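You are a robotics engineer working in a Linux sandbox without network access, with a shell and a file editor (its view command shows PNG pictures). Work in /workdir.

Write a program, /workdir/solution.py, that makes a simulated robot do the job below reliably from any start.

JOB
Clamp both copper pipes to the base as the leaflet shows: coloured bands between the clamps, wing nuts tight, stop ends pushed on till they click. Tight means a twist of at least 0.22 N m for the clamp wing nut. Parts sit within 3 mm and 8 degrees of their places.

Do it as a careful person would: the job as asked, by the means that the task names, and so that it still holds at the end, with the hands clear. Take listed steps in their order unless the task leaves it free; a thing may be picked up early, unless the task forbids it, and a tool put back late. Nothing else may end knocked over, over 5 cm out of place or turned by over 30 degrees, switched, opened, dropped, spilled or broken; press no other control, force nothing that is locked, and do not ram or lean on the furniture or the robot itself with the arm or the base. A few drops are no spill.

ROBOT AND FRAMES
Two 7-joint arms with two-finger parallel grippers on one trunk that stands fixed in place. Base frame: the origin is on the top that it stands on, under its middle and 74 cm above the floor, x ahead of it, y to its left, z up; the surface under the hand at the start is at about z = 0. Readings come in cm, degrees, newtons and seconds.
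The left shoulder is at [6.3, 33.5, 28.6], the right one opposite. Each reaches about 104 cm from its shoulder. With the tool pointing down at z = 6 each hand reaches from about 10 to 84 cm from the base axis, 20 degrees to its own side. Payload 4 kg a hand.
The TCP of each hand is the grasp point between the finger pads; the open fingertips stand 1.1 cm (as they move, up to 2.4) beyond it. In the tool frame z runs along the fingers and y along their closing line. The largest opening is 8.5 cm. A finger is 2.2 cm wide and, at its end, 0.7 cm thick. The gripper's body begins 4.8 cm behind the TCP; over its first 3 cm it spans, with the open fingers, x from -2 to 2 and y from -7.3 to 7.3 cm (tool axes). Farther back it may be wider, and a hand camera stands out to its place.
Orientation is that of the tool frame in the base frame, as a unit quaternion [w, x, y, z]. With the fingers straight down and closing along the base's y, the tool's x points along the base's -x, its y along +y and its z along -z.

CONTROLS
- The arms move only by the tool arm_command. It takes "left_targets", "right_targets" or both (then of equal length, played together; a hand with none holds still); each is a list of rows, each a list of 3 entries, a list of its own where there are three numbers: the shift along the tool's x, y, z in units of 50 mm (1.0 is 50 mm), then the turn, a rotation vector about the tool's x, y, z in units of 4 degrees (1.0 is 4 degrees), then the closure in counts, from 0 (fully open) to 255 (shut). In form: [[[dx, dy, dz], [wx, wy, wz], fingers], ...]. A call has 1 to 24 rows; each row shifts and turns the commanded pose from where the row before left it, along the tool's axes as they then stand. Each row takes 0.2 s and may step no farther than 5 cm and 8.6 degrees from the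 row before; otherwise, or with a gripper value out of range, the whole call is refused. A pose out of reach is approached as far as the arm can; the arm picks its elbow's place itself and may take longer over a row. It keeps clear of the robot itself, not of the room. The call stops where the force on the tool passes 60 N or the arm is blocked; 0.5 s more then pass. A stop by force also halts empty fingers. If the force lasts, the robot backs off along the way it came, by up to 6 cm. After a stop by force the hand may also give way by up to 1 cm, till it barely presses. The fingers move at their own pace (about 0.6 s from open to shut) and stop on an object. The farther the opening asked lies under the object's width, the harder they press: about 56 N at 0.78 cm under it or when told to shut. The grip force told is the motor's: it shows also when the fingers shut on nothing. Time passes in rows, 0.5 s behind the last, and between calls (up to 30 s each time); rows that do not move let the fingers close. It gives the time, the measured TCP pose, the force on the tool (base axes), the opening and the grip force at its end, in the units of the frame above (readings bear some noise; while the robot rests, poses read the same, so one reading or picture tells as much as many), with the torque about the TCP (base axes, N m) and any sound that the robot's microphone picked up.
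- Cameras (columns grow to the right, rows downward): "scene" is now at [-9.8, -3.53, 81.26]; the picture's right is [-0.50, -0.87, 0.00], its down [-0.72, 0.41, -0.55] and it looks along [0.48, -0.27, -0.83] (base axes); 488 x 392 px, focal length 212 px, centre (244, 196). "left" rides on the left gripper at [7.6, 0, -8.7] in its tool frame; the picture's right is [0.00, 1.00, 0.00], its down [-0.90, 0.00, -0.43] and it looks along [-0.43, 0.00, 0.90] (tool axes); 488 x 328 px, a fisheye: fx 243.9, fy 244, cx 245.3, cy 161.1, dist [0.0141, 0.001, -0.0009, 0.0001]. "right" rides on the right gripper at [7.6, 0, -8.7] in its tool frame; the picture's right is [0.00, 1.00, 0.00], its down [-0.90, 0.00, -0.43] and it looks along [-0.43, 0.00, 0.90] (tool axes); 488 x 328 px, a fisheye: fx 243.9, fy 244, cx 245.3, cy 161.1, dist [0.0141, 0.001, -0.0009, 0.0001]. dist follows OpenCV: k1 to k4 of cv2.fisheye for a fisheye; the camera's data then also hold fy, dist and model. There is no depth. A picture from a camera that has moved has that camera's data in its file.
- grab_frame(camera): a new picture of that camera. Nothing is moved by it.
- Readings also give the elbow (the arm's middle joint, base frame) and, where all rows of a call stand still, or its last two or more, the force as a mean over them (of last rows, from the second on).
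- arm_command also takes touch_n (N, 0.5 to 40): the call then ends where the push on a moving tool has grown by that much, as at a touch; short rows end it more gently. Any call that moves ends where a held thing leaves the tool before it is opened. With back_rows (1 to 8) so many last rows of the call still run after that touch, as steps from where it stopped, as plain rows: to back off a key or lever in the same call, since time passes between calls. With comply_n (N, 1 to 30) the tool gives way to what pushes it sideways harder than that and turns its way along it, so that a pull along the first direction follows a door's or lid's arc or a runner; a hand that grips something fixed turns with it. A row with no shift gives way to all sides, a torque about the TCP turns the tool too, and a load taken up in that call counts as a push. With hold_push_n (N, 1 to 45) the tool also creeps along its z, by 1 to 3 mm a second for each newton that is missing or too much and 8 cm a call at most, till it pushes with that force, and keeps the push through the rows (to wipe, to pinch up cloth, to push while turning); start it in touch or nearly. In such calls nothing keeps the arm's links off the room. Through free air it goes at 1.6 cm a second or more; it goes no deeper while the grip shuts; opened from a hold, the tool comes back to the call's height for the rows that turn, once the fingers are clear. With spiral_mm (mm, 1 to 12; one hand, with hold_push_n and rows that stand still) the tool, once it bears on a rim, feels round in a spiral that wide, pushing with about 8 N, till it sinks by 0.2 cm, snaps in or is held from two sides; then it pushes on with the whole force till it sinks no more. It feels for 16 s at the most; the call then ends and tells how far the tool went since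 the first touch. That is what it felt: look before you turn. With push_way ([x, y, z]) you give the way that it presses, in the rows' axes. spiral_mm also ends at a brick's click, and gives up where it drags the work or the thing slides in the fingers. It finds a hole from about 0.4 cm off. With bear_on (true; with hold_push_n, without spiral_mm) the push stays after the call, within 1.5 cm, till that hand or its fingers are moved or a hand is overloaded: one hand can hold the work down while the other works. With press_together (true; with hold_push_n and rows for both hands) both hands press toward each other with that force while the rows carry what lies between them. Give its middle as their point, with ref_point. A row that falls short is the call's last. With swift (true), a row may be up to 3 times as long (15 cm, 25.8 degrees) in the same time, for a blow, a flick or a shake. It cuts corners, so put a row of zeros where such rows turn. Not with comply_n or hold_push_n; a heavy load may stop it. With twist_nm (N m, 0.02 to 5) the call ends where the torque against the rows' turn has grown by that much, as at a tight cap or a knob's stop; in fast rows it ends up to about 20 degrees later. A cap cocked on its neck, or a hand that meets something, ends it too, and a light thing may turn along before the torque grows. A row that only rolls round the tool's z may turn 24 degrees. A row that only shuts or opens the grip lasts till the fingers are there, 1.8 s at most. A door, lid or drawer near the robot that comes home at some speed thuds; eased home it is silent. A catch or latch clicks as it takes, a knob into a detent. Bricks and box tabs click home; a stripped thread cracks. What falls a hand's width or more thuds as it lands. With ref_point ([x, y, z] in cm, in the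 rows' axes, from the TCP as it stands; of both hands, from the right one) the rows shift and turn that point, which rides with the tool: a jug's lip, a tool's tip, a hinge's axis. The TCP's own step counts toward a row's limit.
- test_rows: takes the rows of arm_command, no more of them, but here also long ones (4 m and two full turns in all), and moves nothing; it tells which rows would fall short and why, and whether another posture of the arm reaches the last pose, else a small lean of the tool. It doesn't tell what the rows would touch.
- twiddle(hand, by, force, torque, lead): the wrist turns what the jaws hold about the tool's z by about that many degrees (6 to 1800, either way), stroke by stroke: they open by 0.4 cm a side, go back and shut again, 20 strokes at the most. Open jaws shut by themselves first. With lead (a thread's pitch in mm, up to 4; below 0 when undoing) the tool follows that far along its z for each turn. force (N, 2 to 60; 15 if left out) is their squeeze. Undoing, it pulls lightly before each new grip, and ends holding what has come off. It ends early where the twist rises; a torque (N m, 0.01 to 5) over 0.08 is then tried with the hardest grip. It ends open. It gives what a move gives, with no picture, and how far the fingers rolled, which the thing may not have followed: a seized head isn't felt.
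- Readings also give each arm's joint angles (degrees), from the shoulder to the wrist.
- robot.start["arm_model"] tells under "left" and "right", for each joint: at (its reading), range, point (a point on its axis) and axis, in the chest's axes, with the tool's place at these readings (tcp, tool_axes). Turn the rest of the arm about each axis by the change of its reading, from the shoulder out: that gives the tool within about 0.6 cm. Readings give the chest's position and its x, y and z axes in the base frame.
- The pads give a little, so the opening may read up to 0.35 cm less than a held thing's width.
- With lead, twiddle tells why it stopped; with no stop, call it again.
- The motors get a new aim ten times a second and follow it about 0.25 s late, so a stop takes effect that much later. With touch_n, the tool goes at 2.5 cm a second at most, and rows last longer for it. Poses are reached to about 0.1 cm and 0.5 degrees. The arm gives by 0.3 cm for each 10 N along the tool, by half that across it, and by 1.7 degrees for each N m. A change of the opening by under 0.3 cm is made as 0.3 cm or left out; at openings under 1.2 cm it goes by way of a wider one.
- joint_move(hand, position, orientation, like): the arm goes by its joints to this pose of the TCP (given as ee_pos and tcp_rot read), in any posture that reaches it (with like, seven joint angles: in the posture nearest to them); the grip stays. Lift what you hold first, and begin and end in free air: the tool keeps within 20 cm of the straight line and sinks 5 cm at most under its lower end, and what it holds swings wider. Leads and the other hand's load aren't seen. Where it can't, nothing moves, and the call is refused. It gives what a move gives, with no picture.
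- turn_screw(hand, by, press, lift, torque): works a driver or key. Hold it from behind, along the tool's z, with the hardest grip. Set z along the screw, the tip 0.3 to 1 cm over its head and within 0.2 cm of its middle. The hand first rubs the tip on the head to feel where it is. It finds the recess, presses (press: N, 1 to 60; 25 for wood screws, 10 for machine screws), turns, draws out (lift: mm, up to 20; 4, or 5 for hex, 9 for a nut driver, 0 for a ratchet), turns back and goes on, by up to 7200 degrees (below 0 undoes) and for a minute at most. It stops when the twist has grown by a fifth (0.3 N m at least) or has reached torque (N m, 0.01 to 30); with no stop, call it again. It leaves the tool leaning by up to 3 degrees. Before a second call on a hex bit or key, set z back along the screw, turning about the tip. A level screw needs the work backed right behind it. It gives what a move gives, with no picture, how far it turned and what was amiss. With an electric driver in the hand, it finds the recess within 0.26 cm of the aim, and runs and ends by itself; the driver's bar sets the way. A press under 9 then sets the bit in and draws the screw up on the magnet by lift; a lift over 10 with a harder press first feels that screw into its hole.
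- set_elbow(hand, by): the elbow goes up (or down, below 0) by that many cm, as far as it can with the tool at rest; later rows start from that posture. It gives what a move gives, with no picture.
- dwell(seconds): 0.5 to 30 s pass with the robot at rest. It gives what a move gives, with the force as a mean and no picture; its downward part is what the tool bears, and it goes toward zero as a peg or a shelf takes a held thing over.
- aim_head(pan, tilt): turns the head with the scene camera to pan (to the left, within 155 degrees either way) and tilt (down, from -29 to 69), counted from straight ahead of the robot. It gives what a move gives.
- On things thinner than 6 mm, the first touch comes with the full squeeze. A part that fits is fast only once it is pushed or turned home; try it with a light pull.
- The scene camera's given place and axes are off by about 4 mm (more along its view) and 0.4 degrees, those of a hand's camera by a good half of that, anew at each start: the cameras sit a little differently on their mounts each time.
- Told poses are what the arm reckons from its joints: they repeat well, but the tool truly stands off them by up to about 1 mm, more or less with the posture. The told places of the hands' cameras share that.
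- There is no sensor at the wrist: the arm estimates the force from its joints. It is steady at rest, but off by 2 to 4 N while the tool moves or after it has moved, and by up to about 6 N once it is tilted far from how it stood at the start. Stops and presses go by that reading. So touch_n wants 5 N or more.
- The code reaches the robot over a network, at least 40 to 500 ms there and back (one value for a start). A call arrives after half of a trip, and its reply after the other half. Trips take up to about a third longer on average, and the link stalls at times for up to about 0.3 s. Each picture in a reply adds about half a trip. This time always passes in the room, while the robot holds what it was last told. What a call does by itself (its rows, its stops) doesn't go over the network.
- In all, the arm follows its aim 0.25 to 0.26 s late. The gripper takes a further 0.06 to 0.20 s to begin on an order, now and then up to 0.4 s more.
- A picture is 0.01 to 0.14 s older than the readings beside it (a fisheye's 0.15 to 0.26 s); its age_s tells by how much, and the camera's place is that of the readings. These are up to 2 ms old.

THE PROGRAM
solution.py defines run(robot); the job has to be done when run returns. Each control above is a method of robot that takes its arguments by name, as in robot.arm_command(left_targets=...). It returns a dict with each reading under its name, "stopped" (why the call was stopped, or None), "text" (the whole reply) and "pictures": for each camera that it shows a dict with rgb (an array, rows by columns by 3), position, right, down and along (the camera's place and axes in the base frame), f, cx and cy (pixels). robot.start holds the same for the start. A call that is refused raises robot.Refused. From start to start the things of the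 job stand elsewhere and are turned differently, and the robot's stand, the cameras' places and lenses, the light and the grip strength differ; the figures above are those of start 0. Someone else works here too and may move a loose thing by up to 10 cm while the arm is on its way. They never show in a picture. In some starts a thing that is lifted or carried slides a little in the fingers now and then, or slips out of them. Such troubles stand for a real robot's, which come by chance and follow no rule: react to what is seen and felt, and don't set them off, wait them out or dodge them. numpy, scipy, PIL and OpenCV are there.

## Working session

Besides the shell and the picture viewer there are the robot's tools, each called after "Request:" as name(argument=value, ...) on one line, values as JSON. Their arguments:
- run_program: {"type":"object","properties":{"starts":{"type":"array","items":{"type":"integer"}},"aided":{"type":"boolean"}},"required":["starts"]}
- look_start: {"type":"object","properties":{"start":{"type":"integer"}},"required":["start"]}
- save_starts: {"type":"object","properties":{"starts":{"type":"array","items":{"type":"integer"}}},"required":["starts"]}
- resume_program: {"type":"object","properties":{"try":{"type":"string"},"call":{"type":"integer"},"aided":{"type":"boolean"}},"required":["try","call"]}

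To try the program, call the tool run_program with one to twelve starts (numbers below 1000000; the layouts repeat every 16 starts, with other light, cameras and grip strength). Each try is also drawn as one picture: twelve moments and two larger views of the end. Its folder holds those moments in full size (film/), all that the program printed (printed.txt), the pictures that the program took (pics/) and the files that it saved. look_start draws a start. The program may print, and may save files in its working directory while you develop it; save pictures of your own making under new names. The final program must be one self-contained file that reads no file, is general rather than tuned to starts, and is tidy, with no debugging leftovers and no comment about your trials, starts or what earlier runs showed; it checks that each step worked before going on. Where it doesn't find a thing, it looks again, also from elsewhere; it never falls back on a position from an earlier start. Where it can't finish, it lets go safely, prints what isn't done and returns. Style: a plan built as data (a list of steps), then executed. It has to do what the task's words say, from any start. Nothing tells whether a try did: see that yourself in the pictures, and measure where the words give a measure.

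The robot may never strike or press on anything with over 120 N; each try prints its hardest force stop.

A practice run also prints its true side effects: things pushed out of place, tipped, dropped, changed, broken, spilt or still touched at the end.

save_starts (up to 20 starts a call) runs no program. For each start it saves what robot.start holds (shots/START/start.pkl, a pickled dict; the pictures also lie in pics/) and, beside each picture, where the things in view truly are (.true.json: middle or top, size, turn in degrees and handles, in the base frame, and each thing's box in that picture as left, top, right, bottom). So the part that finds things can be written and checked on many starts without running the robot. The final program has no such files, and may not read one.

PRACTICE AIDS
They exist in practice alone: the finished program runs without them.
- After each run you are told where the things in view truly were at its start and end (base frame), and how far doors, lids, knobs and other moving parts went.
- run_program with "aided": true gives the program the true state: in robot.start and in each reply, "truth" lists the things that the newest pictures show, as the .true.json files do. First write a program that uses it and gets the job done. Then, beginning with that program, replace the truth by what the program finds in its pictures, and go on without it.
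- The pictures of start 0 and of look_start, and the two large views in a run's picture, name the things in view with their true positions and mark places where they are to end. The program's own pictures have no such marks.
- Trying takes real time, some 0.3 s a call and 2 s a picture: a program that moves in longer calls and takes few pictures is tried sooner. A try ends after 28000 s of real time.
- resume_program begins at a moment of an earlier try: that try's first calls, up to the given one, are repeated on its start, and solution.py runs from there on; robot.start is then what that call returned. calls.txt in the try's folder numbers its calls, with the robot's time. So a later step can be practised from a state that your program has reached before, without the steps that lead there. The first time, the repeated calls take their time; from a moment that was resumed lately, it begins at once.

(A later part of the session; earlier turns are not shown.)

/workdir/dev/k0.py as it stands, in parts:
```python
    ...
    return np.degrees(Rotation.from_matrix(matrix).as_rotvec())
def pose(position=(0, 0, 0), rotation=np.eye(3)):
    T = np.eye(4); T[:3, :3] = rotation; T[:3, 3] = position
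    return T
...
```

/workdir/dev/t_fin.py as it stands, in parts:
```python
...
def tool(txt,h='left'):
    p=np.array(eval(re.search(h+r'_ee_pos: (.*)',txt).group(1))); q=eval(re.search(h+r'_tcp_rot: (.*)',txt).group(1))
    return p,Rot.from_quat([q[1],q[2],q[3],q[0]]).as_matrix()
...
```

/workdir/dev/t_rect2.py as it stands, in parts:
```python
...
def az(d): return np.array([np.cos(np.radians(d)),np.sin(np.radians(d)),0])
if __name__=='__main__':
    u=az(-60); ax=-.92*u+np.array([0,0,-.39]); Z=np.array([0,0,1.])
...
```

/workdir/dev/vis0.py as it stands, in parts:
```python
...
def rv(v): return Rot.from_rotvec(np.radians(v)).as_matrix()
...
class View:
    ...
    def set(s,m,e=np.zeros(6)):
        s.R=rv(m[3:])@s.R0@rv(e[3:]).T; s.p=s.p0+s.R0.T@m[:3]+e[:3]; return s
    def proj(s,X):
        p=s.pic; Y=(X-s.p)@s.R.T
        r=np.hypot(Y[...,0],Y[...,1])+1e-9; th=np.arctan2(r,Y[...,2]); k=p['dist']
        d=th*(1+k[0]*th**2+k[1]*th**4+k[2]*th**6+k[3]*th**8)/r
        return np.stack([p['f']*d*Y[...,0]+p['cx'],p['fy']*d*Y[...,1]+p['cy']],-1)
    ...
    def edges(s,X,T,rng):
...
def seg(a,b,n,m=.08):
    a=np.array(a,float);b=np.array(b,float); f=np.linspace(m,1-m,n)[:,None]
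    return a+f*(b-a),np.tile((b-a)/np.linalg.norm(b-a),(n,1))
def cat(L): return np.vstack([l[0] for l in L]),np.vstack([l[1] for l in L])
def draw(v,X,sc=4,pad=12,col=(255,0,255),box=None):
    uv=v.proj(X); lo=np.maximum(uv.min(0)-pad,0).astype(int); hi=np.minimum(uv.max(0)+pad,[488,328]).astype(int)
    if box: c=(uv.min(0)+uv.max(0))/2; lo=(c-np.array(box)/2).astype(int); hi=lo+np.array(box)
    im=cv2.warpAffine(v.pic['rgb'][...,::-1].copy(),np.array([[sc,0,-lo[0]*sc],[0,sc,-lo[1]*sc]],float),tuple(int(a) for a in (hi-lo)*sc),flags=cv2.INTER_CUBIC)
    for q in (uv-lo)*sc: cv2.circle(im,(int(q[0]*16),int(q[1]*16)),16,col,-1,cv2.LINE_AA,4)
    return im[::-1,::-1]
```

Request:
run_program(starts=[0,1,3,6], aided=true)

```text
start 0: the program ran to its end; ended at 174 s after 61 calls; force stops 0; side effects: none; picture: runs/005_start0/film.png
truly, at the start (base frame, cm): clamp shell middle [12.1, -13.3, 0.9], turned 170.0 degrees; clamp shell middle [21.2, 11.6, 0.9], turned -66.0 degrees; clamp cover plate middle [28.6, 2.2, 0.5], turned -2.0 degrees; clamp shell middle [33.4, -55.0, 0.9], turned -123.0 degrees; clamp shell middle [15.3, -42.8, 0.9], turned -63.0 degrees; clamp cover plate middle [20.8, -18.2, 0.5], turned 31.0 degrees; red banded pipe middle [45.6, -2.4, 1.9], turned -96.0 degrees; blue banded pipe middle [47.8, -38.0, 1.9], turned -110.0 degrees; clamp wing nut middle [34.5, 6.7, 0.6], turned -150.0 degrees; clamp wing nut middle [32.3, -43.1, 0.6], turned 5.0 degrees; pipe stop end middle [14.6, -5.9, 1.5], turned 73.0 degrees; pipe stop end middle [17.3, -29.1, 1.5], turned 124.0 degrees; blue pipe holder middle [47.7, -38.3, 0.8], turned -110.0 degrees; red pipe holder middle [45.6, -2.1, 0.8], turned -96.0 degrees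; grey parts bin middle [64.0, -66.0, 3.0], turned -90.0 degrees; pipe run leaflet middle [67.2, -21.6, 13.3], turned -94.0 degrees
truly, at the end (base frame, cm): clamp shell middle [12.1, -13.3, 0.9], turned 170.0 degrees; clamp shell middle [21.2, 11.6, 0.9], turned -66.0 degrees; clamp cover plate middle [28.6, 2.2, 0.5], turned -2.0 degrees; clamp shell middle [33.4, -55.0, 0.9], turned -123.0 degrees; clamp shell middle [15.3, -42.8, 0.9], turned -63.0 degrees; clamp cover plate middle [20.8, -18.2, 0.5], turned 31.0 degrees; red banded pipe middle [45.6, -2.4, 1.9], turned -96.0 degrees; blue banded pipe middle [47.8, -38.0, 1.9], turned -110.0 degrees; clamp wing nut middle [34.5, 6.7, 0.6], turned -150.0 degrees; clamp wing nut middle [32.3, -43.1, 0.6], turned 5.0 degrees; pipe stop end middle [14.6, -5.9, 1.5], turned 73.0 degrees; pipe stop end middle [17.3, -29.1, 1.5], turned 124.0 degrees; blue pipe holder middle [47.7, -38.3, 0.8], turned -110.0 degrees
r [-0.03, -0.03, 0.03] 0.1 F [0.1, 0.4, 1.0] [-0.06, 0.09, 0.09] o 8.52 0.0 [62, 46, -1, 73, 1, 61, -109] 
grip l 64.9 [32.97, -17.99, 12.01] F [0.2, 0.5, 1.0] [-0.07, 0.11, 0.1] o 4.23 0.1 [61, 46, -1, 73, 1, 61, -109] 
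grip l 67.8 [32.97, -17.99, 12.01] F [0.2, 0.4, 1.0] [-0.05, 0.11, 0.1] o 0.92 0.1 [61, 46, -1, 73, 1, 61, -109] 
grip l 70.9 [32.97, -17.99, 12.0] F [0.2, 0.4, 1.0] [-0.05, 0.12, 0.1] o 8.52 0.0 [61, 46, -1, 73, 1, 61, -109] 
jump[62, 39, -1, 60, 1, 81, 118] l 83.0 [33.0, -18.01, 24.99] err [0.0, -0.01, -0.01] 0.3 F [-0.3, 0.7, -1.0] [-0.11, 0.01, 0.12] o 8.52 0.1 [60, 39, -4, 60, 3, 80, 116] 
jump[-56, 6, 1, 101, 0, 73, -123] l 95.8 [24.98, 62.01, 30.01] err [-0.02, 0.01, 0.01] 0.4 F [0.5, 1.2, 0.7] [-0.09, 0.19, 0.14] o 8.52 0.0 [-54, 6, 3, 101, 0, 73, -122] 
jump[28, 4, -1, 113, 0, 62, 151] r 110.4 [32.97, -18.0, 25.01] err [-0.03, 0.0, 0.01] 0.3 F [-0.1, -2.7, -0.2] [0.52, 0.06, 0.0] o 8.52 0.0 [22, 4, -8, 113, 1, 62, 150] 
mv r 113.4 [32.9, -18.02, 11.94] err [-0.1, -0.02, -0.06] 0.1 F [-2.2, -0.4, 0.0] [0.18, -0.28, 0.08] o 8.52 0.1 [26, 18, -3, 127, 2, 35, 149] 
jump[26, 18, -3, 127, 2, 35, 160] r 116.5 [32.84, -17.99, 12.01] err [-0.02, 0.01, 0.01] 0.1 F [-0.3, -0.3, 1.4] [0.25, 0.0, -0.14] o 8.52 0.1 [24, 18, -6, 127, 3, 35, 158] 
jump[26, 18, -3, 127, 2, 35, 70] r 123.5 [32.88, -18.01, 11.98] err [0.01, -0.01, -0.02] 0.1 F [1.8, -0.4, -0.6] [0.13, 0.28, -0.06] o 8.52 0.0 [26, 18, -4, 127, 2, 35, 70] 
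jump[26, 18, -3, 127, 2, 35, -20] r 130.4 [32.88, -18.04, 11.96] err [0.02, -0.04, -0.04] 0.3 F [-0.5, -1.6, 1.7] [0.36, -0.02, 0.15] o 8.52 0.0 [27, 18, -2, 127, 1, 35, -19] 
jump[26, 18, -3, 127, 2, 35, -110] r 137.3 [32.88, -17.99, 12.01] err [0.02, 0.01, 0.01] 0.2 F [2.5, 0.2, -0.1] [0.06, 0.49, -0.04] o 8.52 0.0 [27, 18, -2, 127, 1, 35, -109] 
grip r 140.2 [32.85, -17.99, 11.99] F [2.5, 0.3, 0.2] [0.06, 0.52, -0.04] o 4.28 0.1 [27, 18, -2, 128, 1, 35, -109] 
grip r 142.9 [32.85, -18.0, 11.98] F [2.3, 0.3, 0.1] [0.06, 0.48, -0.05] o 0.95 0.0 [27, 18, -2, 128, 1, 35, -109] 
grip r 145.9 [32.85, -18.0, 11.98] F [2.3, 0.3, 0.1] [0.07, 0.49, -0.05] o 8.52 0.1 [27, 18, -2, 128, 1, 35, -109] 
jump[28, 4, -1, 113, 0, 62, 151] r 159.8 [33.03, -18.06, 24.97] err [0.03, -0.06, -0.03] 0.2 F [-0.1, 0.6, -1.5] [-0.12, 0.06, -0.1] o 8.52 0.1 [22, 4, -8, 113, 1, 62, 150] 
jump[-56, 6, 1, 101, 0, 73, -123] r 174.3 [25.03, -62.0, 29.94] err [0.03, 0.0, -0.06] 0.3 F [2.8, -0.2, -0.6] [0.23, 0.51, -0.16] o 8.52 0.0 [-51, 6, 7, 101, -1, 72, -122]

start 1: the program ran to its end; ended at 171 s after 61 calls; force stops 0; side effects: none; picture: runs/005_start1/film.png
truly, at the start (base frame, cm): clamp shell middle [21.7, 44.3, 0.9], turned 112.0 degrees; clamp shell middle [14.7, 54.8, 0.9], turned -65.0 degrees; clamp cover plate middle [20.1, 18.8, 0.5], turned -159.0 degrees; clamp shell middle [29.5, 5.3, 0.9], turned 7.0 degrees; clamp shell middle [14.1, -10.2, 0.9], turned -67.0 degrees; clamp cover plate middle [55.4, 14.7, 0.5], turned 166.0 degrees; red banded pipe middle [46.3, 41.9, 1.9], turned -105.0 degrees; blue banded pipe middle [44.9, 2.6, 1.9], turned -87.0 degrees; clamp wing nut middle [33.3, 55.6, 0.6], turned 112.0 degrees; clamp wing nut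 middle [39.9, -18.6, 0.6], turned 36.0 degrees; pipe stop end middle [34.4, 40.7, 1.5], turned 116.0 degrees; pipe stop end middle [11.4, 15.7, 1.5], turned 116.0 degrees; blue pipe holder middle [44.9, 2.3, 0.8], turned -87.0 degrees; red pipe holder middle [46.4, 42.2, 0.8], turned -105.0 degrees; clamp base middle [33.0, 22.0, 2.8], turned -90.0 degrees; black parts bin middle [64.0, 70.0, 3.0], turned -90.0 degrees
truly, at the end (base frame, cm): clamp shell middle [21.7, 44.3, 0.9], turned 112.0 degrees; clamp cover plate middle [20.1, 18.8, 0.5], turned -159.0 degrees; clamp shell middle [29.5, 5.3, 0.9], turned 7.0 degrees; clamp shell middle [14.1, -10.2, 0.9], turned -67.0 degrees; clamp cover plate middle [55.4, 14.7, 0.5], turned 166.0 degrees; red banded pipe middle [46.3, 41.9, 1.9], turned -105.0 degrees; blue banded pipe middle [44.9, 2.6, 1.9], turned -87.0 degrees; clamp wing nut middle [39.9, -18.6, 0.6], turned 36.0 degrees; pipe stop end middle [34.4, 40.7, 1.5], turned 116.0 degrees; pipe stop end middle [11.4, 15.7, 1.5], turned 116.0 degrees; red pipe holder middle [46.4, 42.2, 0.8], turned -105.0 degrees
.02, -0.01, -0.02] 0.4 F [0.0, -0.9, 0.2] [0.14, 0.13, 0.19] o 8.52 0.1 [14, 16, -10, 130, 5, 34, -108] 
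grip l 62.4 [32.96, 21.98, 11.94] F [0.3, -0.4, 0.6] [0.07, 0.15, 0.18] o 4.2 0.0 [14, 16, -10, 130, 5, 34, -109] 
grip l 65.1 [32.96, 21.98, 11.94] F [0.2, -0.3, 0.6] [0.05, 0.16, 0.19] o 1.0 0.1 [14, 16, -10, 130, 5, 34, -109] 
grip l 68.2 [32.96, 21.98, 11.93] F [0.2, -0.3, 0.6] [0.06, 0.15, 0.18] o 8.52 0.1 [14, 16, -10, 130, 5, 34, -109] 
jump[21, 2, -1, 116, 0, 62, 158] l 82.4 [33.03, 21.97, 25.0] err [0.03, -0.03, 0.0] 0.2 F [-0.3, -0.3, -1.1] [0.1, -0.04, -0.03] o 8.52 0.0 [11, 2, -12, 116, 1, 62, 157] 
jump[-56, 6, 1, 101, 0, 73, -123] l 97.2 [25.01, 61.97, 29.97] err [0.01, -0.03, -0.03] 0.3 F [1.0, -0.2, 0.8] [0.26, 0.14, -0.11] o 8.52 0.1 [-51, 6, 6, 102, -1, 72, -122] 
jump[63, 45, -1, 49, 1, 86, 116] r 109.9 [32.99, 22.0, 25.01] err [-0.01, 0.0, 0.01] 0.3 F [0.6, 0.1, -0.8] [-0.16, -0.12, -0.04] o 8.52 0.1 [62, 46, -3, 48, 2, 86, 115] 
mv r 112.8 [33.03, 22.04, 11.96] err [0.03, 0.04, -0.04] 0.3 F [-0.5, 0.5, 1.8] [0.02, -0.32, 0.03] o 8.52 0.1 [62, 51, -3, 62, 2, 67, 115] 
jump[62, 51, -3, 62, 2, 67, 160] r 117.6 [33.06, 22.06, 12.03] err [0.03, -0.02, 0.0] 0.1 F [-2.2, 0.6, -1.0] [-0.1, -0.38, -0.06] o 8.52 0.0 [62, 51, -3, 62, 2, 67, 160] 
jump[62, 51, -3, 62, 2, 67, 70] r 124.4 [33.05, 22.07, 12.02] err [0.01, -0.01, -0.01] 0.4 F [-0.2, 1.3, -1.2] [-0.27, -0.26, 0.05] o 8.52 0.0 [62, 51, -3, 62, 2, 67, 70] 
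jump[62, 51, -3, 62, 2, 67, -20] r 131.2 [33.02, 22.06, 11.98] err [-0.02, -0.02, -0.05] 0.3 F [-0.7, 0.1, -0.2] [0.12, -0.36, -0.01] o 8.52 0.0 [62, 51, -2, 63, 2, 67, -20] 
jump[62, 51, -3, 62, 2, 67, -110] r 138.0 [33.08, 22.09, 12.05] err [0.05, 0.01, 0.02] 0.2 F [-0.6, -0.1, -1.4] [-0.02, -0.24, 0.08] o 8.52 0.0 [63, 51, -2, 62, 1, 67, -110] 
grip r 140.7 [33.07, 22.09, 12.03] F [-0.7, 0.0, -1.4] [-0.02, -0.25, 0.08] o 4.28 0.1 [63, 51, -2, 62, 1, 67, -110] 
grip r 143.3 [33.07, 22.09, 12.03] F [-0.6, 0.0, -1.4] [-0.03, -0.24, 0.08] o 0.96 0.0 [63, 51, -2, 62, 1, 67, -110] 
grip r 146.2 [33.07, 22.08, 12.01] F [-0.8, 0.0, -1.4] [-0.02, -0.26, 0.08] o 8.52 0.2 [63, 51, -2, 62, 1, 67, -110] 
jump[63, 45, -1, 49, 1, 86, 116] r 158.2 [33.02, 22.03, 24.99] err [0.02, 0.03, -0.01] 0.2 F [1.2, 0.2, -0.4] [0.08, 0.06, -0.08] o 8.52 0.0 [62, 45, -3, 49, 2, 86, 115] 
jump[-56, 6, 1, 101, 0, 73, -123] r 170.9 [25.0, -61.97, 29.99] err [0.0, 0.03, -0.01] 0.1 F [-0.9, 0.4, -0.1] [0.08, -0.12, 0.0] o 8.52 0.0 [-52, 6, 6, 101, -1, 72, -122]

start 3: the program ran to its end; ended at 174 s after 61 calls; force stops 0; side effects: none; picture: runs/005_start3/film.png
truly, at the start (base frame, cm): clamp shell middle [10.9, 14.7, 0.9], turned 4.0 degrees; clamp shell middle [22.1, 37.1, 0.9], turned -109.0 degrees; clamp cover plate middle [29.3, 56.5, 0.5], turned 93.0 degrees; clamp shell middle [24.9, -2.5, 0.9], turned -37.0 degrees; clamp shell middle [23.3, -15.6, 0.9], turned -51.0 degrees; clamp cover plate middle [4.6, -14.4, 0.5], turned 159.0 degrees; red banded pipe middle [40.4, 34.4, 1.9], turned -101.0 degrees; blue banded pipe middle [42.4, 0.3, 1.9], turned -81.0 degrees; clamp wing nut middle [33.3, 44.9, 0.6], turned 77.0 degrees; clamp wing nut middle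 [31.9, -0.3, 0.6], turned -114.0 degrees; pipe stop end middle [13.1, 25.9, 1.5], turned 112.0 degrees; pipe stop end middle [17.5, 0.6, 1.5], turned 94.0 degrees; blue pipe holder middle [42.5, 0.0, 0.8], turned -81.0 degrees; red pipe holder middle [40.5, 34.7, 0.8], turned -101.0 degrees; clamp base middle [28.0, 17.0, 2.8], turned -90.0 degrees; pipe run leaflet middle [61.3, 19.3, 13.3], turned -97.0 degrees
truly, at the end (base frame, cm): clamp shell middle [10.9, 14.7, 0.9], turned 4.0 degrees; clamp shell middle [22.1, 37.1, 0.9], turned -109.0 degrees; clamp cover plate middle [29.3, 56.5, 0.5], turned 93.0 degrees; clamp shell middle [24.9, -2.5, 0.9], turned -37.0 degrees; clamp shell middle [23.3, -15.6, 0.9], turned -51.0 degrees; clamp cover plate middle [4.6, -14.4, 0.5], turned 159.0 degrees; red banded pipe middle [40.4, 34.4, 1.9], turned -101.0 degrees; blue banded pipe middle [42.4, 0.3, 1.9], turned -81.0 degrees; clamp wing nut middle [33.3, 44.9, 0.6], turned 77.0 degrees; clamp wing nut middle [31.9, -0.3, 0.6], turned -114.0 degrees; pipe stop end middle [13.1, 25.9, 1.5], turned 112.0 degrees; pipe stop end middle [17.5, 0.6, 1.5], turned 94.0 degrees; red pipe holder middle [40.5, 34.7, 0.8], turned -101.0 degrees; black parts bin middle [59.0, 65.0, 3.0], turned -90.0 degrees
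] err [-0.02, -0.02, -0.04] 0.2 F [-0.1, -0.6, -1.8] [0.0, 0.02, 0.01] o 8.51 0.2 [23, 15, -15, 133, 8, 32, -108] 
grip l 64.0 [27.99, 17.01, 11.92] F [-0.1, -0.6, -1.7] [-0.01, 0.03, 0.02] o 4.24 0.0 [23, 15, -15, 133, 8, 32, -108] 
grip l 66.9 [28.0, 17.01, 11.92] F [0.0, -0.6, -1.8] [-0.01, 0.04, 0.01] o 1.04 0.1 [23, 15, -15, 133, 8, 32, -108] 
grip l 70.0 [27.99, 17.01, 11.91] F [-0.1, -0.6, -1.8] [-0.02, 0.0, -0.01] o 8.51 0.1 [23, 15, -15, 133, 8, 32, -108] 
jump[36, -1, 1, 119, 0, 62, 144] l 83.6 [28.02, 17.04, 24.98] err [0.02, 0.04, -0.02] 0.3 F [1.3, -0.4, -2.5] [-0.1, 0.12, 0.05] o 8.51 0.0 [20, 0, -15, 118, 0, 62, 145] 
jump[-56, 6, 1, 101, 0, 73, -123] l 97.9 [25.03, 61.98, 30.01] err [0.03, -0.02, 0.01] 0.3 F [1.5, -1.3, -1.4] [0.19, 0.22, -0.07] o 8.51 0.0 [-52, 6, 6, 101, -1, 72, -122] 
jump[66, 35, -1, 68, 1, 77, 114] r 110.5 [27.97, 16.99, 24.95] err [-0.03, -0.01, -0.05] 0.3 F [0.5, -1.4, 1.2] [0.14, 0.13, 0.02] o 8.51 0.1 [64, 35, -4, 68, 2, 77, 112] 
mv r 113.6 [28.03, 17.03, 11.97] err [0.03, 0.03, -0.03] 0.2 F [-0.1, -1.4, 1.0] [0.02, 0.16, 0.1] o 8.51 0.0 [64, 42, -4, 80, 3, 58, 112] 
jump[64, 42, -4, 80, 3, 58, 160] r 118.7 [28.04, 17.04, 11.99] err [-0.01, 0.0, 0.01] 0.3 F [0.6, 0.0, 1.4] [-0.1, 0.28, -0.03] o 8.51 0.0 [62, 42, -7, 80, 5, 58, 159] 
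jump[64, 42, -4, 80, 3, 58, 70] r 125.6 [28.01, 17.03, 11.99] err [-0.04, 0.0, 0.01] 0.2 F [0.0, -1.3, 3.8] [0.11, 0.11, 0.05] o 8.51 0.2 [64, 42, -3, 80, 2, 58, 71] 
jump[64, 42, -4, 80, 3, 58, -20] r 132.6 [28.02, 17.02, 11.95] err [-0.02, -0.01, -0.03] 0.2 F [0.6, 0.7, 0.5] [-0.19, 0.24, 0.06] o 8.51 0.0 [64, 42, -4, 81, 3, 57, -20] 
jump[64, 42, -4, 80, 3, 58, -110] r 139.6 [28.06, 17.06, 11.98] err [0.02, 0.02, -0.0] 0.2 F [0.3, -0.4, 1.7] [-0.15, 0.21, -0.07] o 8.51 0.0 [64, 42, -3, 81, 2, 57, -109] 
grip r 143.0 [28.06, 17.06, 11.98] F [0.2, -0.4, 1.7] [-0.17, 0.2, -0.07] o 4.29 0.0 [64, 42, -3, 81, 2, 57, -109] 
grip r 145.9 [28.06, 17.06, 11.98] F [0.3, -0.3, 1.7] [-0.19, 0.21, -0.08] o 0.96 0.1 [64, 42, -3, 81, 2, 57, -109] 
grip r 149.1 [28.06, 17.06, 11.97] F [0.2, -0.3, 1.7] [-0.17, 0.2, -0.07] o 8.51 0.0 [64, 42, -3, 81, 2, 57, -109] 
jump[66, 35, -1, 68, 1, 77, 114] r 161.1 [28.0, 17.02, 25.02] err [0.0, 0.02, 0.02] 0.3 F [0.1, -0.3, 0.9] [-0.1, 0.17, -0.12] o 8.51 0.0 [64, 35, -4, 68, 2, 77, 112] 
jump[-56, 6, 1, 101, 0, 73, -123] r 173.7 [24.97, -62.05, 29.98] err [-0.03, -0.05, -0.02] 0.3 F [1.1, 1.0, 0.0] [-0.12, 0.4, 0.04] o 8.51 0.1 [-51, 6, 6, 101, -1, 72, -122]

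start 6: the program ran to its end; ended at 166 s after 61 calls; force stops 0; side effects: none; picture: runs/005_start6/film.png
truly, at the start (base frame, cm): clamp shell middle [13.8, -20.4, 0.9], turned 85.0 degrees; clamp shell middle [25.5, 13.4, 0.9], turned -96.0 degrees; clamp cover plate middle [8.9, -9.1, 0.5], turned -41.0 degrees; clamp shell middle [36.8, -42.7, 0.9], turned -91.0 degrees; clamp shell middle [23.0, -40.4, 0.9], turned -74.0 degrees; clamp cover plate middle [13.8, -45.0, 0.5], turned 110.0 degrees; red banded pipe middle [44.2, 1.2, 1.9], turned -87.0 degrees; blue banded pipe middle [47.4, -32.6, 1.9], turned -86.0 degrees; clamp wing nut middle [39.6, 23.2, 0.6], turned -77.0 degrees; clamp wing nut middle [23.4, -55.1, 0.6], turned 25.0 degrees; pipe stop end middle [32.6, -4.5, 1.5], turned 93.0 degrees; pipe stop end middle [33.5, -35.6, 1.5], turned 80.0 degrees; red pipe holder middle [44.1, 1.5, 0.8], turned -87.0 degrees; clamp base middle [33.0, -18.0, 2.8], turned -90.0 degrees; grey parts bin middle [64.0, -66.0, 3.0], turned -90.0 degrees; blue pipe holder middle [47.4, -32.9, 0.8], turned -86.0 degrees
truly, at the end (base frame, cm): clamp shell middle [13.8, -20.4, 0.9], turned 85.0 degrees; clamp shell middle [25.5, 13.4, 0.9], turned -96.0 degrees; clamp cover plate middle [8.9, -9.1, 0.5], turned -41.0 degrees; clamp shell middle [36.8, -42.7, 0.9], turned -91.0 degrees; clamp shell middle [23.0, -40.4, 0.9], turned -74.0 degrees; clamp cover plate middle [13.8, -45.0, 0.5], turned 110.0 degrees; red banded pipe middle [44.2, 1.2, 1.9], turned -87.0 degrees; blue banded pipe middle [47.4, -32.6, 1.9], turned -86.0 degrees; clamp wing nut middle [39.6, 23.2, 0.6], turned -77.0 degrees; clamp wing nut middle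 [23.4, -55.1, 0.6], turned 25.0 degrees; pipe stop end middle [32.6, -4.5, 1.5], turned 93.0 degrees; pipe stop end middle [33.5, -35.6, 1.5], turned 80.0 degrees
 0.9, -1.4] [-0.16, -0.12, 0.06] o 8.51 0.0 [61, 46, -3, 73, 2, 61, -110] 
grip l 59.6 [32.94, -18.0, 12.01] F [-1.0, 1.0, -1.4] [-0.17, -0.12, 0.06] o 4.29 0.0 [60, 46, -3, 73, 2, 61, -110] 
grip l 62.2 [32.94, -18.0, 12.01] F [-1.0, 0.9, -1.4] [-0.16, -0.12, 0.06] o 0.96 0.1 [60, 46, -3, 73, 2, 61, -110] 
grip l 65.0 [32.94, -18.0, 12.01] F [-1.0, 0.9, -1.5] [-0.16, -0.13, 0.06] o 8.48 0.0 [60, 46, -3, 73, 2, 61, -110] 
jump[62, 39, -1, 60, 1, 81, 118] l 77.1 [33.02, -18.05, 25.01] err [0.02, -0.05, 0.01] 0.3 F [0.2, 0.1, -0.3] [-0.14, 0.03, 0.02] o 8.48 0.0 [60, 39, -3, 60, 2, 80, 117] 
jump[-56, 6, 1, 101, 0, 73, -123] l 89.8 [25.02, 62.0, 29.99] err [0.02, 0.0, -0.01] 0.3 F [-1.0, -0.4, 0.1] [0.04, -0.23, -0.03] o 8.48 0.0 [-51, 6, 7, 101, -1, 73, -122] 
jump[28, 4, -1, 114, 0, 62, 151] r 104.3 [33.03, -18.04, 25.03] err [0.03, -0.04, 0.03] 0.3 F [-0.1, -0.6, 1.3] [0.07, -0.08, -0.03] o 8.51 0.1 [23, 4, -6, 113, 0, 62, 151] 
mv r 107.0 [32.92, -18.04, 12.02] err [-0.08, -0.04, 0.02] 0.3 F [-0.8, -1.2, 2.8] [0.13, -0.06, -0.05] o 8.51 0.1 [27, 18, -2, 127, 1, 35, 150] 
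jump[27, 18, -2, 127, 1, 35, 160] r 109.9 [33.02, -18.01, 12.02] err [0.02, -0.01, -0.02] 0.2 F [-0.7, -0.2, 0.8] [-0.07, -0.14, 0.04] o 8.51 0.1 [27, 18, -2, 127, 1, 35, 160] 
jump[27, 18, -2, 127, 1, 35, 70] r 116.7 [32.99, -18.01, 12.04] err [-0.0, -0.01, -0.0] 0.2 F [-0.7, -0.3, 0.6] [-0.06, -0.22, 0.01] o 8.51 0.0 [27, 18, -2, 127, 1, 35, 70] 
jump[27, 18, -2, 127, 1, 35, -20] r 123.3 [32.96, -17.97, 12.02] err [-0.03, 0.03, -0.02] 0.2 F [0.3, -0.1, 1.3] [-0.07, -0.1, 0.09] o 8.51 0.2 [28, 18, -1, 127, 0, 35, -19] 
jump[27, 18, -2, 127, 1, 35, -110] r 130.0 [32.97, -18.03, 12.0] err [-0.03, -0.03, -0.04] 0.2 F [-1.3, 0.3, 1.6] [-0.21, -0.18, 0.01] o 8.51 0.1 [29, 18, 0, 127, -1, 35, -108] 
grip r 132.6 [33.0, -17.99, 12.1] F [-1.2, -0.1, 0.2] [-0.04, -0.18, 0.01] o 4.29 0.0 [29, 18, 0, 127, -1, 35, -108] 
grip r 135.2 [32.99, -17.99, 12.09] F [-1.2, -0.1, 0.2] [-0.04, -0.16, -0.01] o 0.99 0.0 [29, 18, 0, 127, -1, 35, -108] 
grip r 137.9 [32.99, -17.99, 12.08] F [-1.1, 0.0, 0.1] [-0.06, -0.14, 0.01] o 8.51 0.0 [29, 18, 0, 127, -1, 35, -108] 
jump[28, 4, -1, 114, 0, 62, 151] r 151.8 [33.01, -17.96, 25.02] err [0.01, 0.04, 0.02] 0.3 F [-0.2, 0.3, -0.4] [-0.11, -0.01, -0.13] o 8.51 0.2 [23, 4, -6, 114, 1, 62, 150] 
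jump[-56, 6, 1, 101, 0, 73, -123] r 166.2 [25.0, -62.01, 29.98] err [0.0, -0.01, -0.02] 0.3 F [0.9, 0.2, 0.9] [-0.13, 0.08, -0.01] o 8.51 0.0 [-50, 6, 8, 101, -1, 72, -122]
```

```bash
cd /workdir; ls -la --time-style=full-iso runs/005*/printed.txt; cat > dev/t_cal2.py <<'E'
import sys; sys.path.insert(0,'dev')
from vis0 import *
import re
def tool(txt,h='left'):
    p=np.array(eval(re.search(h+r'_ee_pos: (.*)',txt).group(1))); q=eval(re.search(h+r'_tcp_rot: (.*)',txt).group(1))
    return p,Rot.from_quat([q[1],q[2],q[3],q[0]]).as_matrix()
def model(g):
    zt,ax,tail,w,hb,hw,tip,za=g; S=[]
    for s in (1,-1):
        S+=[seg([s*(ax+e*w),s*tail,za],[s*(ax+e*w),-s*hb,za],14) for e in(1,-1)]
        S+=[seg([s*(ax+e*hw),-s*hb,za],[s*ax,-s*tip,za],8,.2) for e in(1,-1)]
        S+=[seg([s*(ax-w),s*tail,za],[s*(ax+w),s*tail,za],2,.4)]
        S+=[seg([s*(ax+e*w),-s*hb,za],[s*(ax+e*hw),-s*hb,za],2,.4) for e in(1,-1)]
        S+=[seg([s*5.8,-10,zt],[s*5.8,10,zt],20),seg([-5.8,s*10,zt],[5.8,s*10,zt],12)]
    return cat(S)
G=[0.703,4.768,7.562,0.253,2.416,0.801,7.495,0.804]
B={0:(33,-18),1:(33,22),3:(28,17),6:(33,-18)}
if __name__=='__main__':
  out={}
  for s in B:
    L=pickle.load(open(f'runs/005_start{s}/log.pkl','rb'))
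    for h in ('left','right'):
        l=[a for a in L if a[1]==h]; V=[View(a[2]) for a in l[2:7]]; n=len(V)
        X0,T=model(G); x=np.zeros(12)
        def world(y): return X0@rv(y[9:12]).T+[B[s][0],B[s][1],0]+y[6:9]
        for it,rng in enumerate((8,6,4,3,2,1.5)):
            M=[v.set(x[:6]).edges(world(x),T,rng) for v in V]
            def res(y):
                X=world(y); r=[]
                for v,(q,nn,ok) in zip(V,M):
                    d=((v.set(y[:6]).proj(X)-q)*nn).sum(1)[ok]/(.12*rng); r.append(np.sign(d)*np.sqrt(2*np.log1p(d*d/2)))
                return np.concatenate(r+[y[6:9]/[.3,.3,.01],y[9:12]/[.3,.3,.01]])
            sol=least_squares(res,x,max_nfev=12); x=sol.x
        p,R=tool(l[2][3],h); v=V[0]
        print(s,h,np.round(x,3),np.round(np.median(np.abs(sol.fun))*.12*rng,3),np.round(R.T@(v.p0-p),3))
        out[s,h]=x
  pickle.dump(out,open('dev/cal2.pkl','wb'))
E
python3 dev/t_cal2.py
```

```text
-rw-r--r-- 1 agent agent 4017 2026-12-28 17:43:41.079300176 +0000 runs/005_start0/printed.txt
-rw-r--r-- 1 agent agent 4030 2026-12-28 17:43:38.620314217 +0000 runs/005_start1/printed.txt
-rw-r--r-- 1 agent agent 4023 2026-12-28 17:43:41.445530458 +0000 runs/005_start3/printed.txt
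-rw-r--r-- 1 agent agent 4060 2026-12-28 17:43:40.523300152 +0000 runs/005_start6/printed.txt
0 left [-0.163 -0.235  0.228  0.513  0.103  0.484  0.114 -0.046  0.    -0.09
  0.004  0.   ] 0.132 [ 7.435  0.01  -8.75 ]
0 right [-0.107  0.042 -0.458 -0.194 -0.116  0.256 -0.016 -0.029  0.     0.068
  0.034 -0.   ] 0.163 [ 7.583 -0.042 -8.615]
1 left [-0.109 -0.138 -0.428  0.564 -0.404 -0.114 -0.132  0.041  0.    -0.034
  0.021 -0.   ] 0.159 [ 7.692  0.018 -8.785]
1 right [-0.     0.122 -0.286  0.588 -0.164  0.169 -0.059  0.115  0.    -0.032
 -0.221 -0.   ] 0.169 [ 7.594  0.073 -8.61 ]
3 left [-0.035 -0.298  0.077  0.246 -0.132 -0.055 -0.094 -0.053 -0.     0.107
  0.11  -0.   ] 0.146 [ 7.625 -0.08  -8.741]
3 right [ 0.006  0.153 -0.738  0.085 -0.276 -0.163 -0.081  0.065 -0.     0.038
  0.05   0.   ] 0.141 [ 7.634  0.047 -8.589]
6 left [-0.043 -0.147 -0.244  0.252  0.045 -0.018 -0.028  0.043  0.    -0.001
 -0.394  0.   ] 0.184 [ 7.718  0.05  -8.775]
6 right [ 0.13  -0.057 -0.809  0.394 -0.299  0.024  0.037  0.137 -0.     0.01
 -0.244  0.   ] 0.15 [ 7.567  0.06  -8.575]
```

```bash
cd /workdir; cat > dev/t_cal3.py <<'E'
import sys; sys.path.insert(0,'dev')
from t_cal2 import *
np.set_printoptions(suppress=True,linewidth=200)
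C=pickle.load(open('dev/cal2.pkl','rb'))
for s in (0,6):
    L=pickle.load(open(f'runs/005_start{s}/log.pkl','rb'))
    for h in ('left','right'):
        l=[a for a in L if a[1]==h]; X0,T=model(G); x0=C[s,h]; X=X0+[B[s][0],B[s][1],0]
        print(s,h)
        for a in l[:7]:
            v=View(a[2]); p,R=tool(a[3],h); e=np.zeros(6)
            for rng in (5,3,2,1.5):
                q,nn,ok=v.set(x0[:6],e).edges(X,T,rng)
                def res(y):
                    d=((v.set(x0[:6],y).proj(X)-q)*nn).sum(1)[ok]/(.12*rng); return np.sign(d)*np.sqrt(2*np.log1p(d*d/2))
                sol=least_squares(res,e); e=sol.x
            print(a[0],'cam-tcp',np.round(v.p0-p-R@[7.6,0,-8.7],3),'in tool',np.round(R.T@(v.p0-p),3),np.round((v.R0@R)[2],4),'pnp',np.round(e,2),np.round(np.median(np.abs(sol.fun))*.12*rng,3),a[2]['age_s'])
E
python3 dev/t_cal3.py
```

```text
0 left
hi cam-tcp [0.135 0.    0.07 ] in tool [ 7.465  0.    -8.77 ] [-0.4297 -0.0008  0.903 ] pnp [-0.31 -0.13  0.11  0.29 -0.23 -0.01] 0.143 0.243
lo cam-tcp [0.107 0.    0.025] in tool [ 7.493  0.    -8.725] [-0.4315 -0.0009  0.9021] pnp [-0.12 -0.03 -0.01  0.06 -0.26  0.03] 0.134 0.249
lo cam-tcp [0.165 0.01  0.05 ] in tool [ 7.435  0.01  -8.75 ] [-0.4299 -0.0013  0.9029] pnp [-0.16 -0.02 -0.05  0.16 -0.12  0.04] 0.159 0.239
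roll cam-tcp [ 0.149 -0.006  0.026] in tool [ 7.488  0.099 -8.726] [-0.4317 -0.0003  0.902 ] pnp [-0.19 -0.11  0.    0.34 -0.22  0.06] 0.091 0.248
roll cam-tcp [0.138 0.018 0.036] in tool [ 7.492 -0.087 -8.736] [-0.4297 -0.0018  0.903 ] pnp [-0.17  0.24  0.05 -0.42 -0.11 -0.09] 0.111 0.258
roll cam-tcp [0.103 0.015 0.016] in tool [ 7.664 -0.083 -8.716] [-0.4313 -0.0003  0.9022] pnp [-0.01  0.14 -0.   -0.21  0.27  0.03] 0.099 0.241
roll cam-tcp [ 0.098 -0.021  0.062] in tool [ 7.653  0.085 -8.762] [-0.4303  0.001   0.9027] pnp [-0.01 -0.2   0.02  0.55  0.27 -0.08] 0.091 0.251
0 right
hi cam-tcp [ 0.007 -0.08  -0.065] in tool [ 7.593 -0.08  -8.635] [-0.4301  0.0002  0.9028] pnp [-1.04 -0.02 -0.09  0.05 -1.78 -0.05] 0.148 0.179
lo cam-tcp [-0.    -0.065 -0.03 ] in tool [ 7.6   -0.065 -8.67 ] [-0.4311  0.0005  0.9023] pnp [-0.08  0.09 -0.13 -0.2  -0.24 -0.07] 0.11 0.179
lo cam-tcp [ 0.017 -0.042 -0.085] in tool [ 7.583 -0.042 -8.615] [-0.4304 -0.0017  0.9026] pnp [-0.08  0.11 -0.08 -0.21 -0.3  -0.02] 0.129 0.178
roll cam-tcp [ 0.009 -0.066 -0.065] in tool [ 7.604 -0.067 -8.635] [-0.4309  0.0008  0.9024] pnp [-0.1   0.16 -0.07 -0.26 -0.31 -0.05] 0.1 0.179
roll cam-tcp [-0.021 -0.066 -0.072] in tool [ 7.538 -0.033 -8.628] [-0.4311 -0.0008  0.9023] pnp [-0.01 -0.14  0.06  0.43 -0.06  0.07] 0.124 0.179
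roll cam-tcp [-0.043 -0.035 -0.094] in tool [ 7.551  0.027 -8.606] [-0.4308  0.0015  0.9024] pnp [ 0.18 -0.1  -0.07  0.23  0.5  -0.1 ] 0.124 0.178
roll cam-tcp [-0.015 -0.029 -0.079] in tool [ 7.626  0.02  -8.621] [-0.4292  0.      0.9032] pnp [ 0.21  0.23  0.06 -0.5   0.44  0.1 ] 0.155 0.188
6 left
hi cam-tcp [-0.097  0.06   0.085] in tool [ 7.698  0.06  -8.785] [-0.4325  0.0009  0.9016] pnp [-0.93 -0.09 -0.12  0.05 -1.48 -0.11] 0.166 0.18
lo cam-tcp [-0.127  0.055  0.055] in tool [ 7.728  0.055 -8.755] [-0.4326  0.0019  0.9016] pnp [ 0.07 -0.16 -0.11  0.29  0.08  0.07] 0.149 0.2
lo cam-tcp [-0.117  0.05   0.075] in tool [ 7.718  0.05  -8.775] [-0.4326  0.0005  0.9016] pnp [ 0.08 -0.09 -0.03  0.07  0.12  0.04] 0.128 0.201
roll cam-tcp [-0.107  0.013  0.048] in tool [ 7.686 -0.065 -8.747] [-0.4322  0.0033  0.9018] pnp [ 0.01 -0.24  0.03  0.46 -0.05  0.06] 0.131 0.175
roll cam-tcp [-0.113  0.084  0.072] in tool [ 7.619  0.14  -8.772] [-0.4331 -0.0007  0.9013] pnp [-0.06  0.09 -0.03 -0.32 -0.23  0.03] 0.16 0.194
roll cam-tcp [-0.152  0.058  0.043] in tool [ 7.45   0.064 -8.742] [-0.4291 -0.0022  0.9032] pnp [ 0.22  0.11  0.01 -0.34  0.49 -0.03] 0.169 0.185
roll cam-tcp [-0.127  0.01   0.056] in tool [ 7.519 -0.098 -8.756] [-0.4281  0.0008  0.9037] pnp [ 0.25 -0.28  0.02  0.55  0.57 -0.1 ] 0.152 0.193
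6 right
hi cam-tcp [ 0.053  0.08  -0.105] in tool [ 7.548  0.08  -8.595] [-0.4339  0.002   0.9009] pnp [-0.78 -0.18 -0.15  0.03 -1.14 -0.06] 0.182 0.215
lo cam-tcp [ 0.063  0.07  -0.125] in tool [ 7.538  0.07  -8.575] [-0.4331  0.0015  0.9014] pnp [-0.13 -0.05 -0.19 -0.24 -0.2  -0.07] 0.13 0.206
lo cam-tcp [ 0.033  0.06  -0.125] in tool [ 7.567  0.06  -8.575] [-0.434   0.002   0.9009] pnp [-0.14 -0.05 -0.15 -0.15 -0.37  0.  ] 0.136 0.216
roll cam-tcp [ 0.071  0.08  -0.119] in tool [ 7.516  0.066 -8.581] [-0.4325  0.0004  0.9016] pnp [-0.18 -0.11 -0.14 -0.03 -0.46 -0.03] 0.124 0.201
roll cam-tcp [ 0.058  0.067 -0.11 ] in tool [ 7.656  0.069 -8.59 ] [-0.4298  0.0022  0.9029] pnp [-0.13 -0.29  0.06  0.34 -0.21  0.04] 0.14 0.219
roll cam-tcp [ 0.015  0.055 -0.127] in tool [ 7.624 -0.052 -8.572] [-0.4275 -0.0017  0.904 ] pnp [ 0.19 -0.32 -0.11  0.42  0.63 -0.15] 0.135 0.218
roll cam-tcp [ 0.025  0.084 -0.127] in tool [ 7.523 -0.04  -8.573] [-0.4321 -0.0039  0.9018] pnp [ 0.3   0.02  0.03 -0.33  0.88  0.04] 0.148 0.216
```

```bash
cd /workdir; cat > dev/t_cal4.py <<'E'
import sys; sys.path.insert(0,'dev')
from t_cal2 import *
np.set_printoptions(suppress=True,linewidth=200)
C=pickle.load(open('dev/cal2.pkl','rb')); out={}
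for s in B:
    L=pickle.load(open(f'runs/005_start{s}/log.pkl','rb'))
    for h in ('left','right'):
      for mode in (0,1):
        l=[a for a in L if a[1]==h]; l=l[:1]+l[2:7]; V=[View(dict(a[2])) for a in l]; n=len(V); P0=dict(l[0][2])
        X0,T=model(G); x=np.r_[C[s,h],np.zeros(5),np.zeros(3)]
        def world(y): return X0@rv(y[9:12]).T+[B[s][0],B[s][1],0]+y[6:9]
        def st(v,y):
            v.pic.update(f=P0['f']+y[12],fy=P0['fy']+y[12]+y[13],cx=P0['cx']+y[14],cy=P0['cy']+y[15],dist=P0['dist']+[y[16],0,0,0]); return v.set(y[:6],np.r_[y[17:20]*(v is V[0]),0,0,0])
        for it,rng in enumerate((4,3,2,1.5,1.5)):
            M=[st(v,x).edges(world(x),T,rng) for v in V]
            def res(y):
                X=world(y); r=[]
                for v,(q,nn,ok) in zip(V,M):
                    d=((st(v,y).proj(X)-q)*nn).sum(1)[ok]/(.12*rng); r.append(np.sign(d)*np.sqrt(2*np.log1p(d*d/2)))
                return np.concatenate(r+[y[6:9]/[.3,.3,.01],y[9:12]/[.3,.3,.01],y[12:17]/([10,10,10,10,.1] if mode else [10,1e-3,1e-3,1e-3,1e-5]),y[17:]/.02])
            sol=least_squares(res,x,max_nfev=15,x_scale='jac'); x=sol.x
        print(s,h[0],np.round(x[:6],2),np.round(x[6:11],2),np.round(x[12:17],3),np.round(x[17:],2),np.round(np.median(np.abs(sol.fun))*.12*rng,3))
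        out[s,h,mode]=x
pickle.dump(out,open('dev/cal4.pkl','wb'))
E
python3 dev/t_cal4.py
```

```text
0 l [-0.16 -0.21  0.22  0.46  0.11  0.48] [ 0.11 -0.05  0.   -0.08  0.02] [ 0.013 -0.    -0.    -0.     0.   ] [-0.04 -0.01  0.07] 0.134
0 l [-0.18 -0.12  0.35 -0.3   0.27  0.49] [ 0.11 -0.04  0.   -0.1   0.  ] [-1.825 -0.558 -0.876 -2.169  0.02 ] [ 0.05 -0.01  0.05] 0.127
0 r [-0.1   0.01 -0.33 -0.12 -0.09  0.26] [-0.02 -0.03  0.    0.06  0.07] [-1.382 -0.    -0.    -0.     0.   ] [ 0.02 -0.01  0.1 ] 0.168
0 r [-0.12  0.09 -0.26 -0.55  0.16  0.27] [-0.02 -0.03  0.    0.06  0.03] [-2.486 -0.482 -1.257 -0.997  0.016] [ 0.09 -0.02  0.09] 0.163
1 l [-0.09 -0.13 -0.33  0.55 -0.35 -0.1 ] [-0.13  0.04  0.   -0.04  0.06] [-1.105 -0.    -0.    -0.     0.   ] [-0.02 -0.04  0.07] 0.158
1 l [-0.11 -0.06 -0.23 -0.17 -0.08 -0.09] [-0.13  0.05  0.   -0.09  0.02] [-2.419 -0.563 -1.397 -2.25   0.016] [ 0.05 -0.05  0.06] 0.155
1 r [ 0.    0.14 -0.19  0.55 -0.16  0.17] [-0.06  0.12  0.   -0.03 -0.18] [-1.09 -0.    0.   -0.    0.  ] [-0.03  0.01  0.07] 0.174
1 r [-0.01  0.26 -0.14 -0.23 -0.15  0.18] [-0.06  0.12  0.   -0.06 -0.22] [-1.896 -0.75  -0.137 -1.999  0.017] [0.06 0.   0.07] 0.166
3 l [-0.04 -0.32  0.23  0.29 -0.14 -0.06] [-0.09 -0.05  0.    0.09  0.17] [-1.73  0.   -0.   -0.    0.  ] [0.01 0.02 0.07] 0.15
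3 l [-0.05 -0.31  0.31 -0.57  0.02 -0.05] [-0.09 -0.06 -0.    0.1   0.17] [-2.866 -0.145 -0.831 -3.449  0.012] [0.04 0.01 0.05] 0.147
3 r [-0.    0.15 -0.64  0.09 -0.3  -0.17] [-0.08  0.06 -0.    0.03  0.07] [-1.026 -0.     0.    -0.     0.   ] [0.   0.02 0.07] 0.143
3 r [ 0.    0.21 -0.59 -0.44 -0.36 -0.17] [-0.08  0.06 -0.    0.03  0.05] [-1.95  -0.327  0.334 -1.645  0.014] [0.05 0.02 0.06] 0.14
6 l [-0.04 -0.12 -0.18  0.19  0.06 -0.02] [-0.03  0.05  0.   -0.03 -0.28] [-0.684 -0.    -0.    -0.     0.   ] [-0.04 -0.03  0.08] 0.187
6 l [-0.03  0.01 -0.08 -0.45  0.19 -0.01] [-0.03  0.05  0.   -0.04 -0.36] [-2.159 -0.946 -0.516 -1.244  0.02 ] [ 0.06 -0.02  0.07] 0.172
6 r [ 0.13 -0.04 -0.79  0.36 -0.29  0.03] [ 0.04  0.14 -0.    0.02 -0.2 ] [-0.252 -0.    -0.     0.     0.   ] [-0.06 -0.02  0.04] 0.151
6 r [ 0.14  0.1  -0.7   0.07  0.01  0.06] [ 0.04  0.13 -0.   -0.02 -0.21] [-1.828 -0.708 -1.147  0.248  0.028] [ 0.04 -0.01  0.05] 0.148
```

```bash
cd /workdir; cat > dev/t_fin2.py <<'E'
import sys; sys.path.insert(0,'dev')
from t_cal2 import *
np.set_printoptions(suppress=True,linewidth=200)
C=pickle.load(open('dev/cal4.pkl','rb'))
RN=np.array([[0,1,0],[-.9024,0,-.4309],[-.4309,0,.9024]])
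def handview(pics):
    p=dict(pics[0]); p['rgb']=np.mean([q['rgb'] for q in pics],0); p['position']=np.array([7.6,0,-8.7]); p['right'],p['down'],p['along']=RN
    v=View(p); v.nodark=False; v.pic['rgb']=p['rgb'].astype(np.uint8); return v
def fmodel(g,o,z):
    d,th,hw,x0=g[:4]; o=o/2+d; S=[]
    for s in (1,-1):
        S+=[seg([x0-hw,s*o,z],[x0+hw,s*o,z],10,.15),seg([x0+hw,s*o,z],[x0+hw,s*(o+th),z],6,.25),seg([x0-hw,s*o,z-.3],[x0-hw,s*o,z-3.3],14,0),seg([x0+hw,s*(o+th),z-.2],[x0+hw,s*(o+th),z-.7],5,0)]
    return cat(S)
if __name__=='__main__':
    D=[]
    for s in B:
        L=pickle.load(open(f'runs/005_start{s}/log.pkl','rb'))
        for h in ('left','right'):
            l=[a for a in L if a[1]==h]; o=[float(re.search(h+r'_opening: (.*)',a[3]).group(1)) for a in l]
            D.append((C[s,h,0][:6],[(handview([a[2] for a in l[:7]]),8.52,0),(handview([l[7][2]]),o[7],1)]))
    n=len(D); x=np.r_[.08,.6,1.1,0,1.05,2.15,np.concatenate([d[0] for d in D])]; x0=x.copy()
    for rng in (6,4,3,2,1.5,1.5):
        M=[[v.set(x[6+6*i:12+6*i]).edges(*fmodel(x,o,x[4+k]),rng) for v,o,k in d[1]] for i,d in enumerate(D)]
        def res(y):
            r=[]; Xs={}
            for i,d in enumerate(D):
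                for (v,o,k),(q,nn,ok) in zip(d[1],M[i]):
                    e=((v.set(y[6+6*i:12+6*i]).proj(fmodel(y,o,y[4+k])[0])-q)*nn).sum(1)[ok]/(.15*rng); r.append(np.sign(e)*np.sqrt(2*np.log1p(e*e/2)))
            return np.concatenate(r+[((y-x0)[6:].reshape(-1,6)/[.05,.05,.1,.15,.15,.1]).ravel(),[y[3]/.02]])
        sol=least_squares(res,x,max_nfev=6); x=sol.x
        print(np.round(x[:6],3),np.median(np.abs(sol.fun))*.15*rng)
    print(np.round((x-x0)[6:].reshape(-1,6),2))
    ims=[draw(D[i][1][0][0].set(x[6+6*i:12+6*i]),fmodel(x,8.52,x[4])[0],4,box=(244,110)) for i in range(6)]
    cv2.imwrite('v/a.png',np.vstack([np.hstack(ims[i:i+2]) for i in (0,2)]))
E
python3 dev/t_fin2.py
```

```text
[0.    0.749 0.973 0.03  0.892 2.027] 0.14267023107042676
[-0.004  0.761  0.973  0.035  0.885  2.009] 0.14983551837013404
[-0.004  0.76   0.973  0.035  0.886  2.01 ] 0.14208427431118825
[-0.002  0.758  0.973  0.033  0.891  2.018] 0.13576116757763004
[0.001 0.75  0.972 0.03  0.897 2.027] 0.12604406659490172
[0.001 0.745 0.972 0.029 0.898 2.029] 0.12425369232294581
[[ 0.04  0.03  0.08  0.14  0.1  -0.11]
 [-0.03 -0.03  0.01  0.11 -0.06 -0.13]
 [-0.01  0.07 -0.08  0.08 -0.05 -0.15]
 [-0.    0.01  0.12  0.01  0.01 -0.11]
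 [-0.03  0.08 -0.11 -0.11 -0.08 -0.04]
 [-0.01 -0.03  0.13 -0.1  -0.01 -0.04]
 [-0.01  0.09 -0.01 -0.02 -0.05  0.03]
 [-0.   -0.06  0.18 -0.    0.01  0.01]]
```

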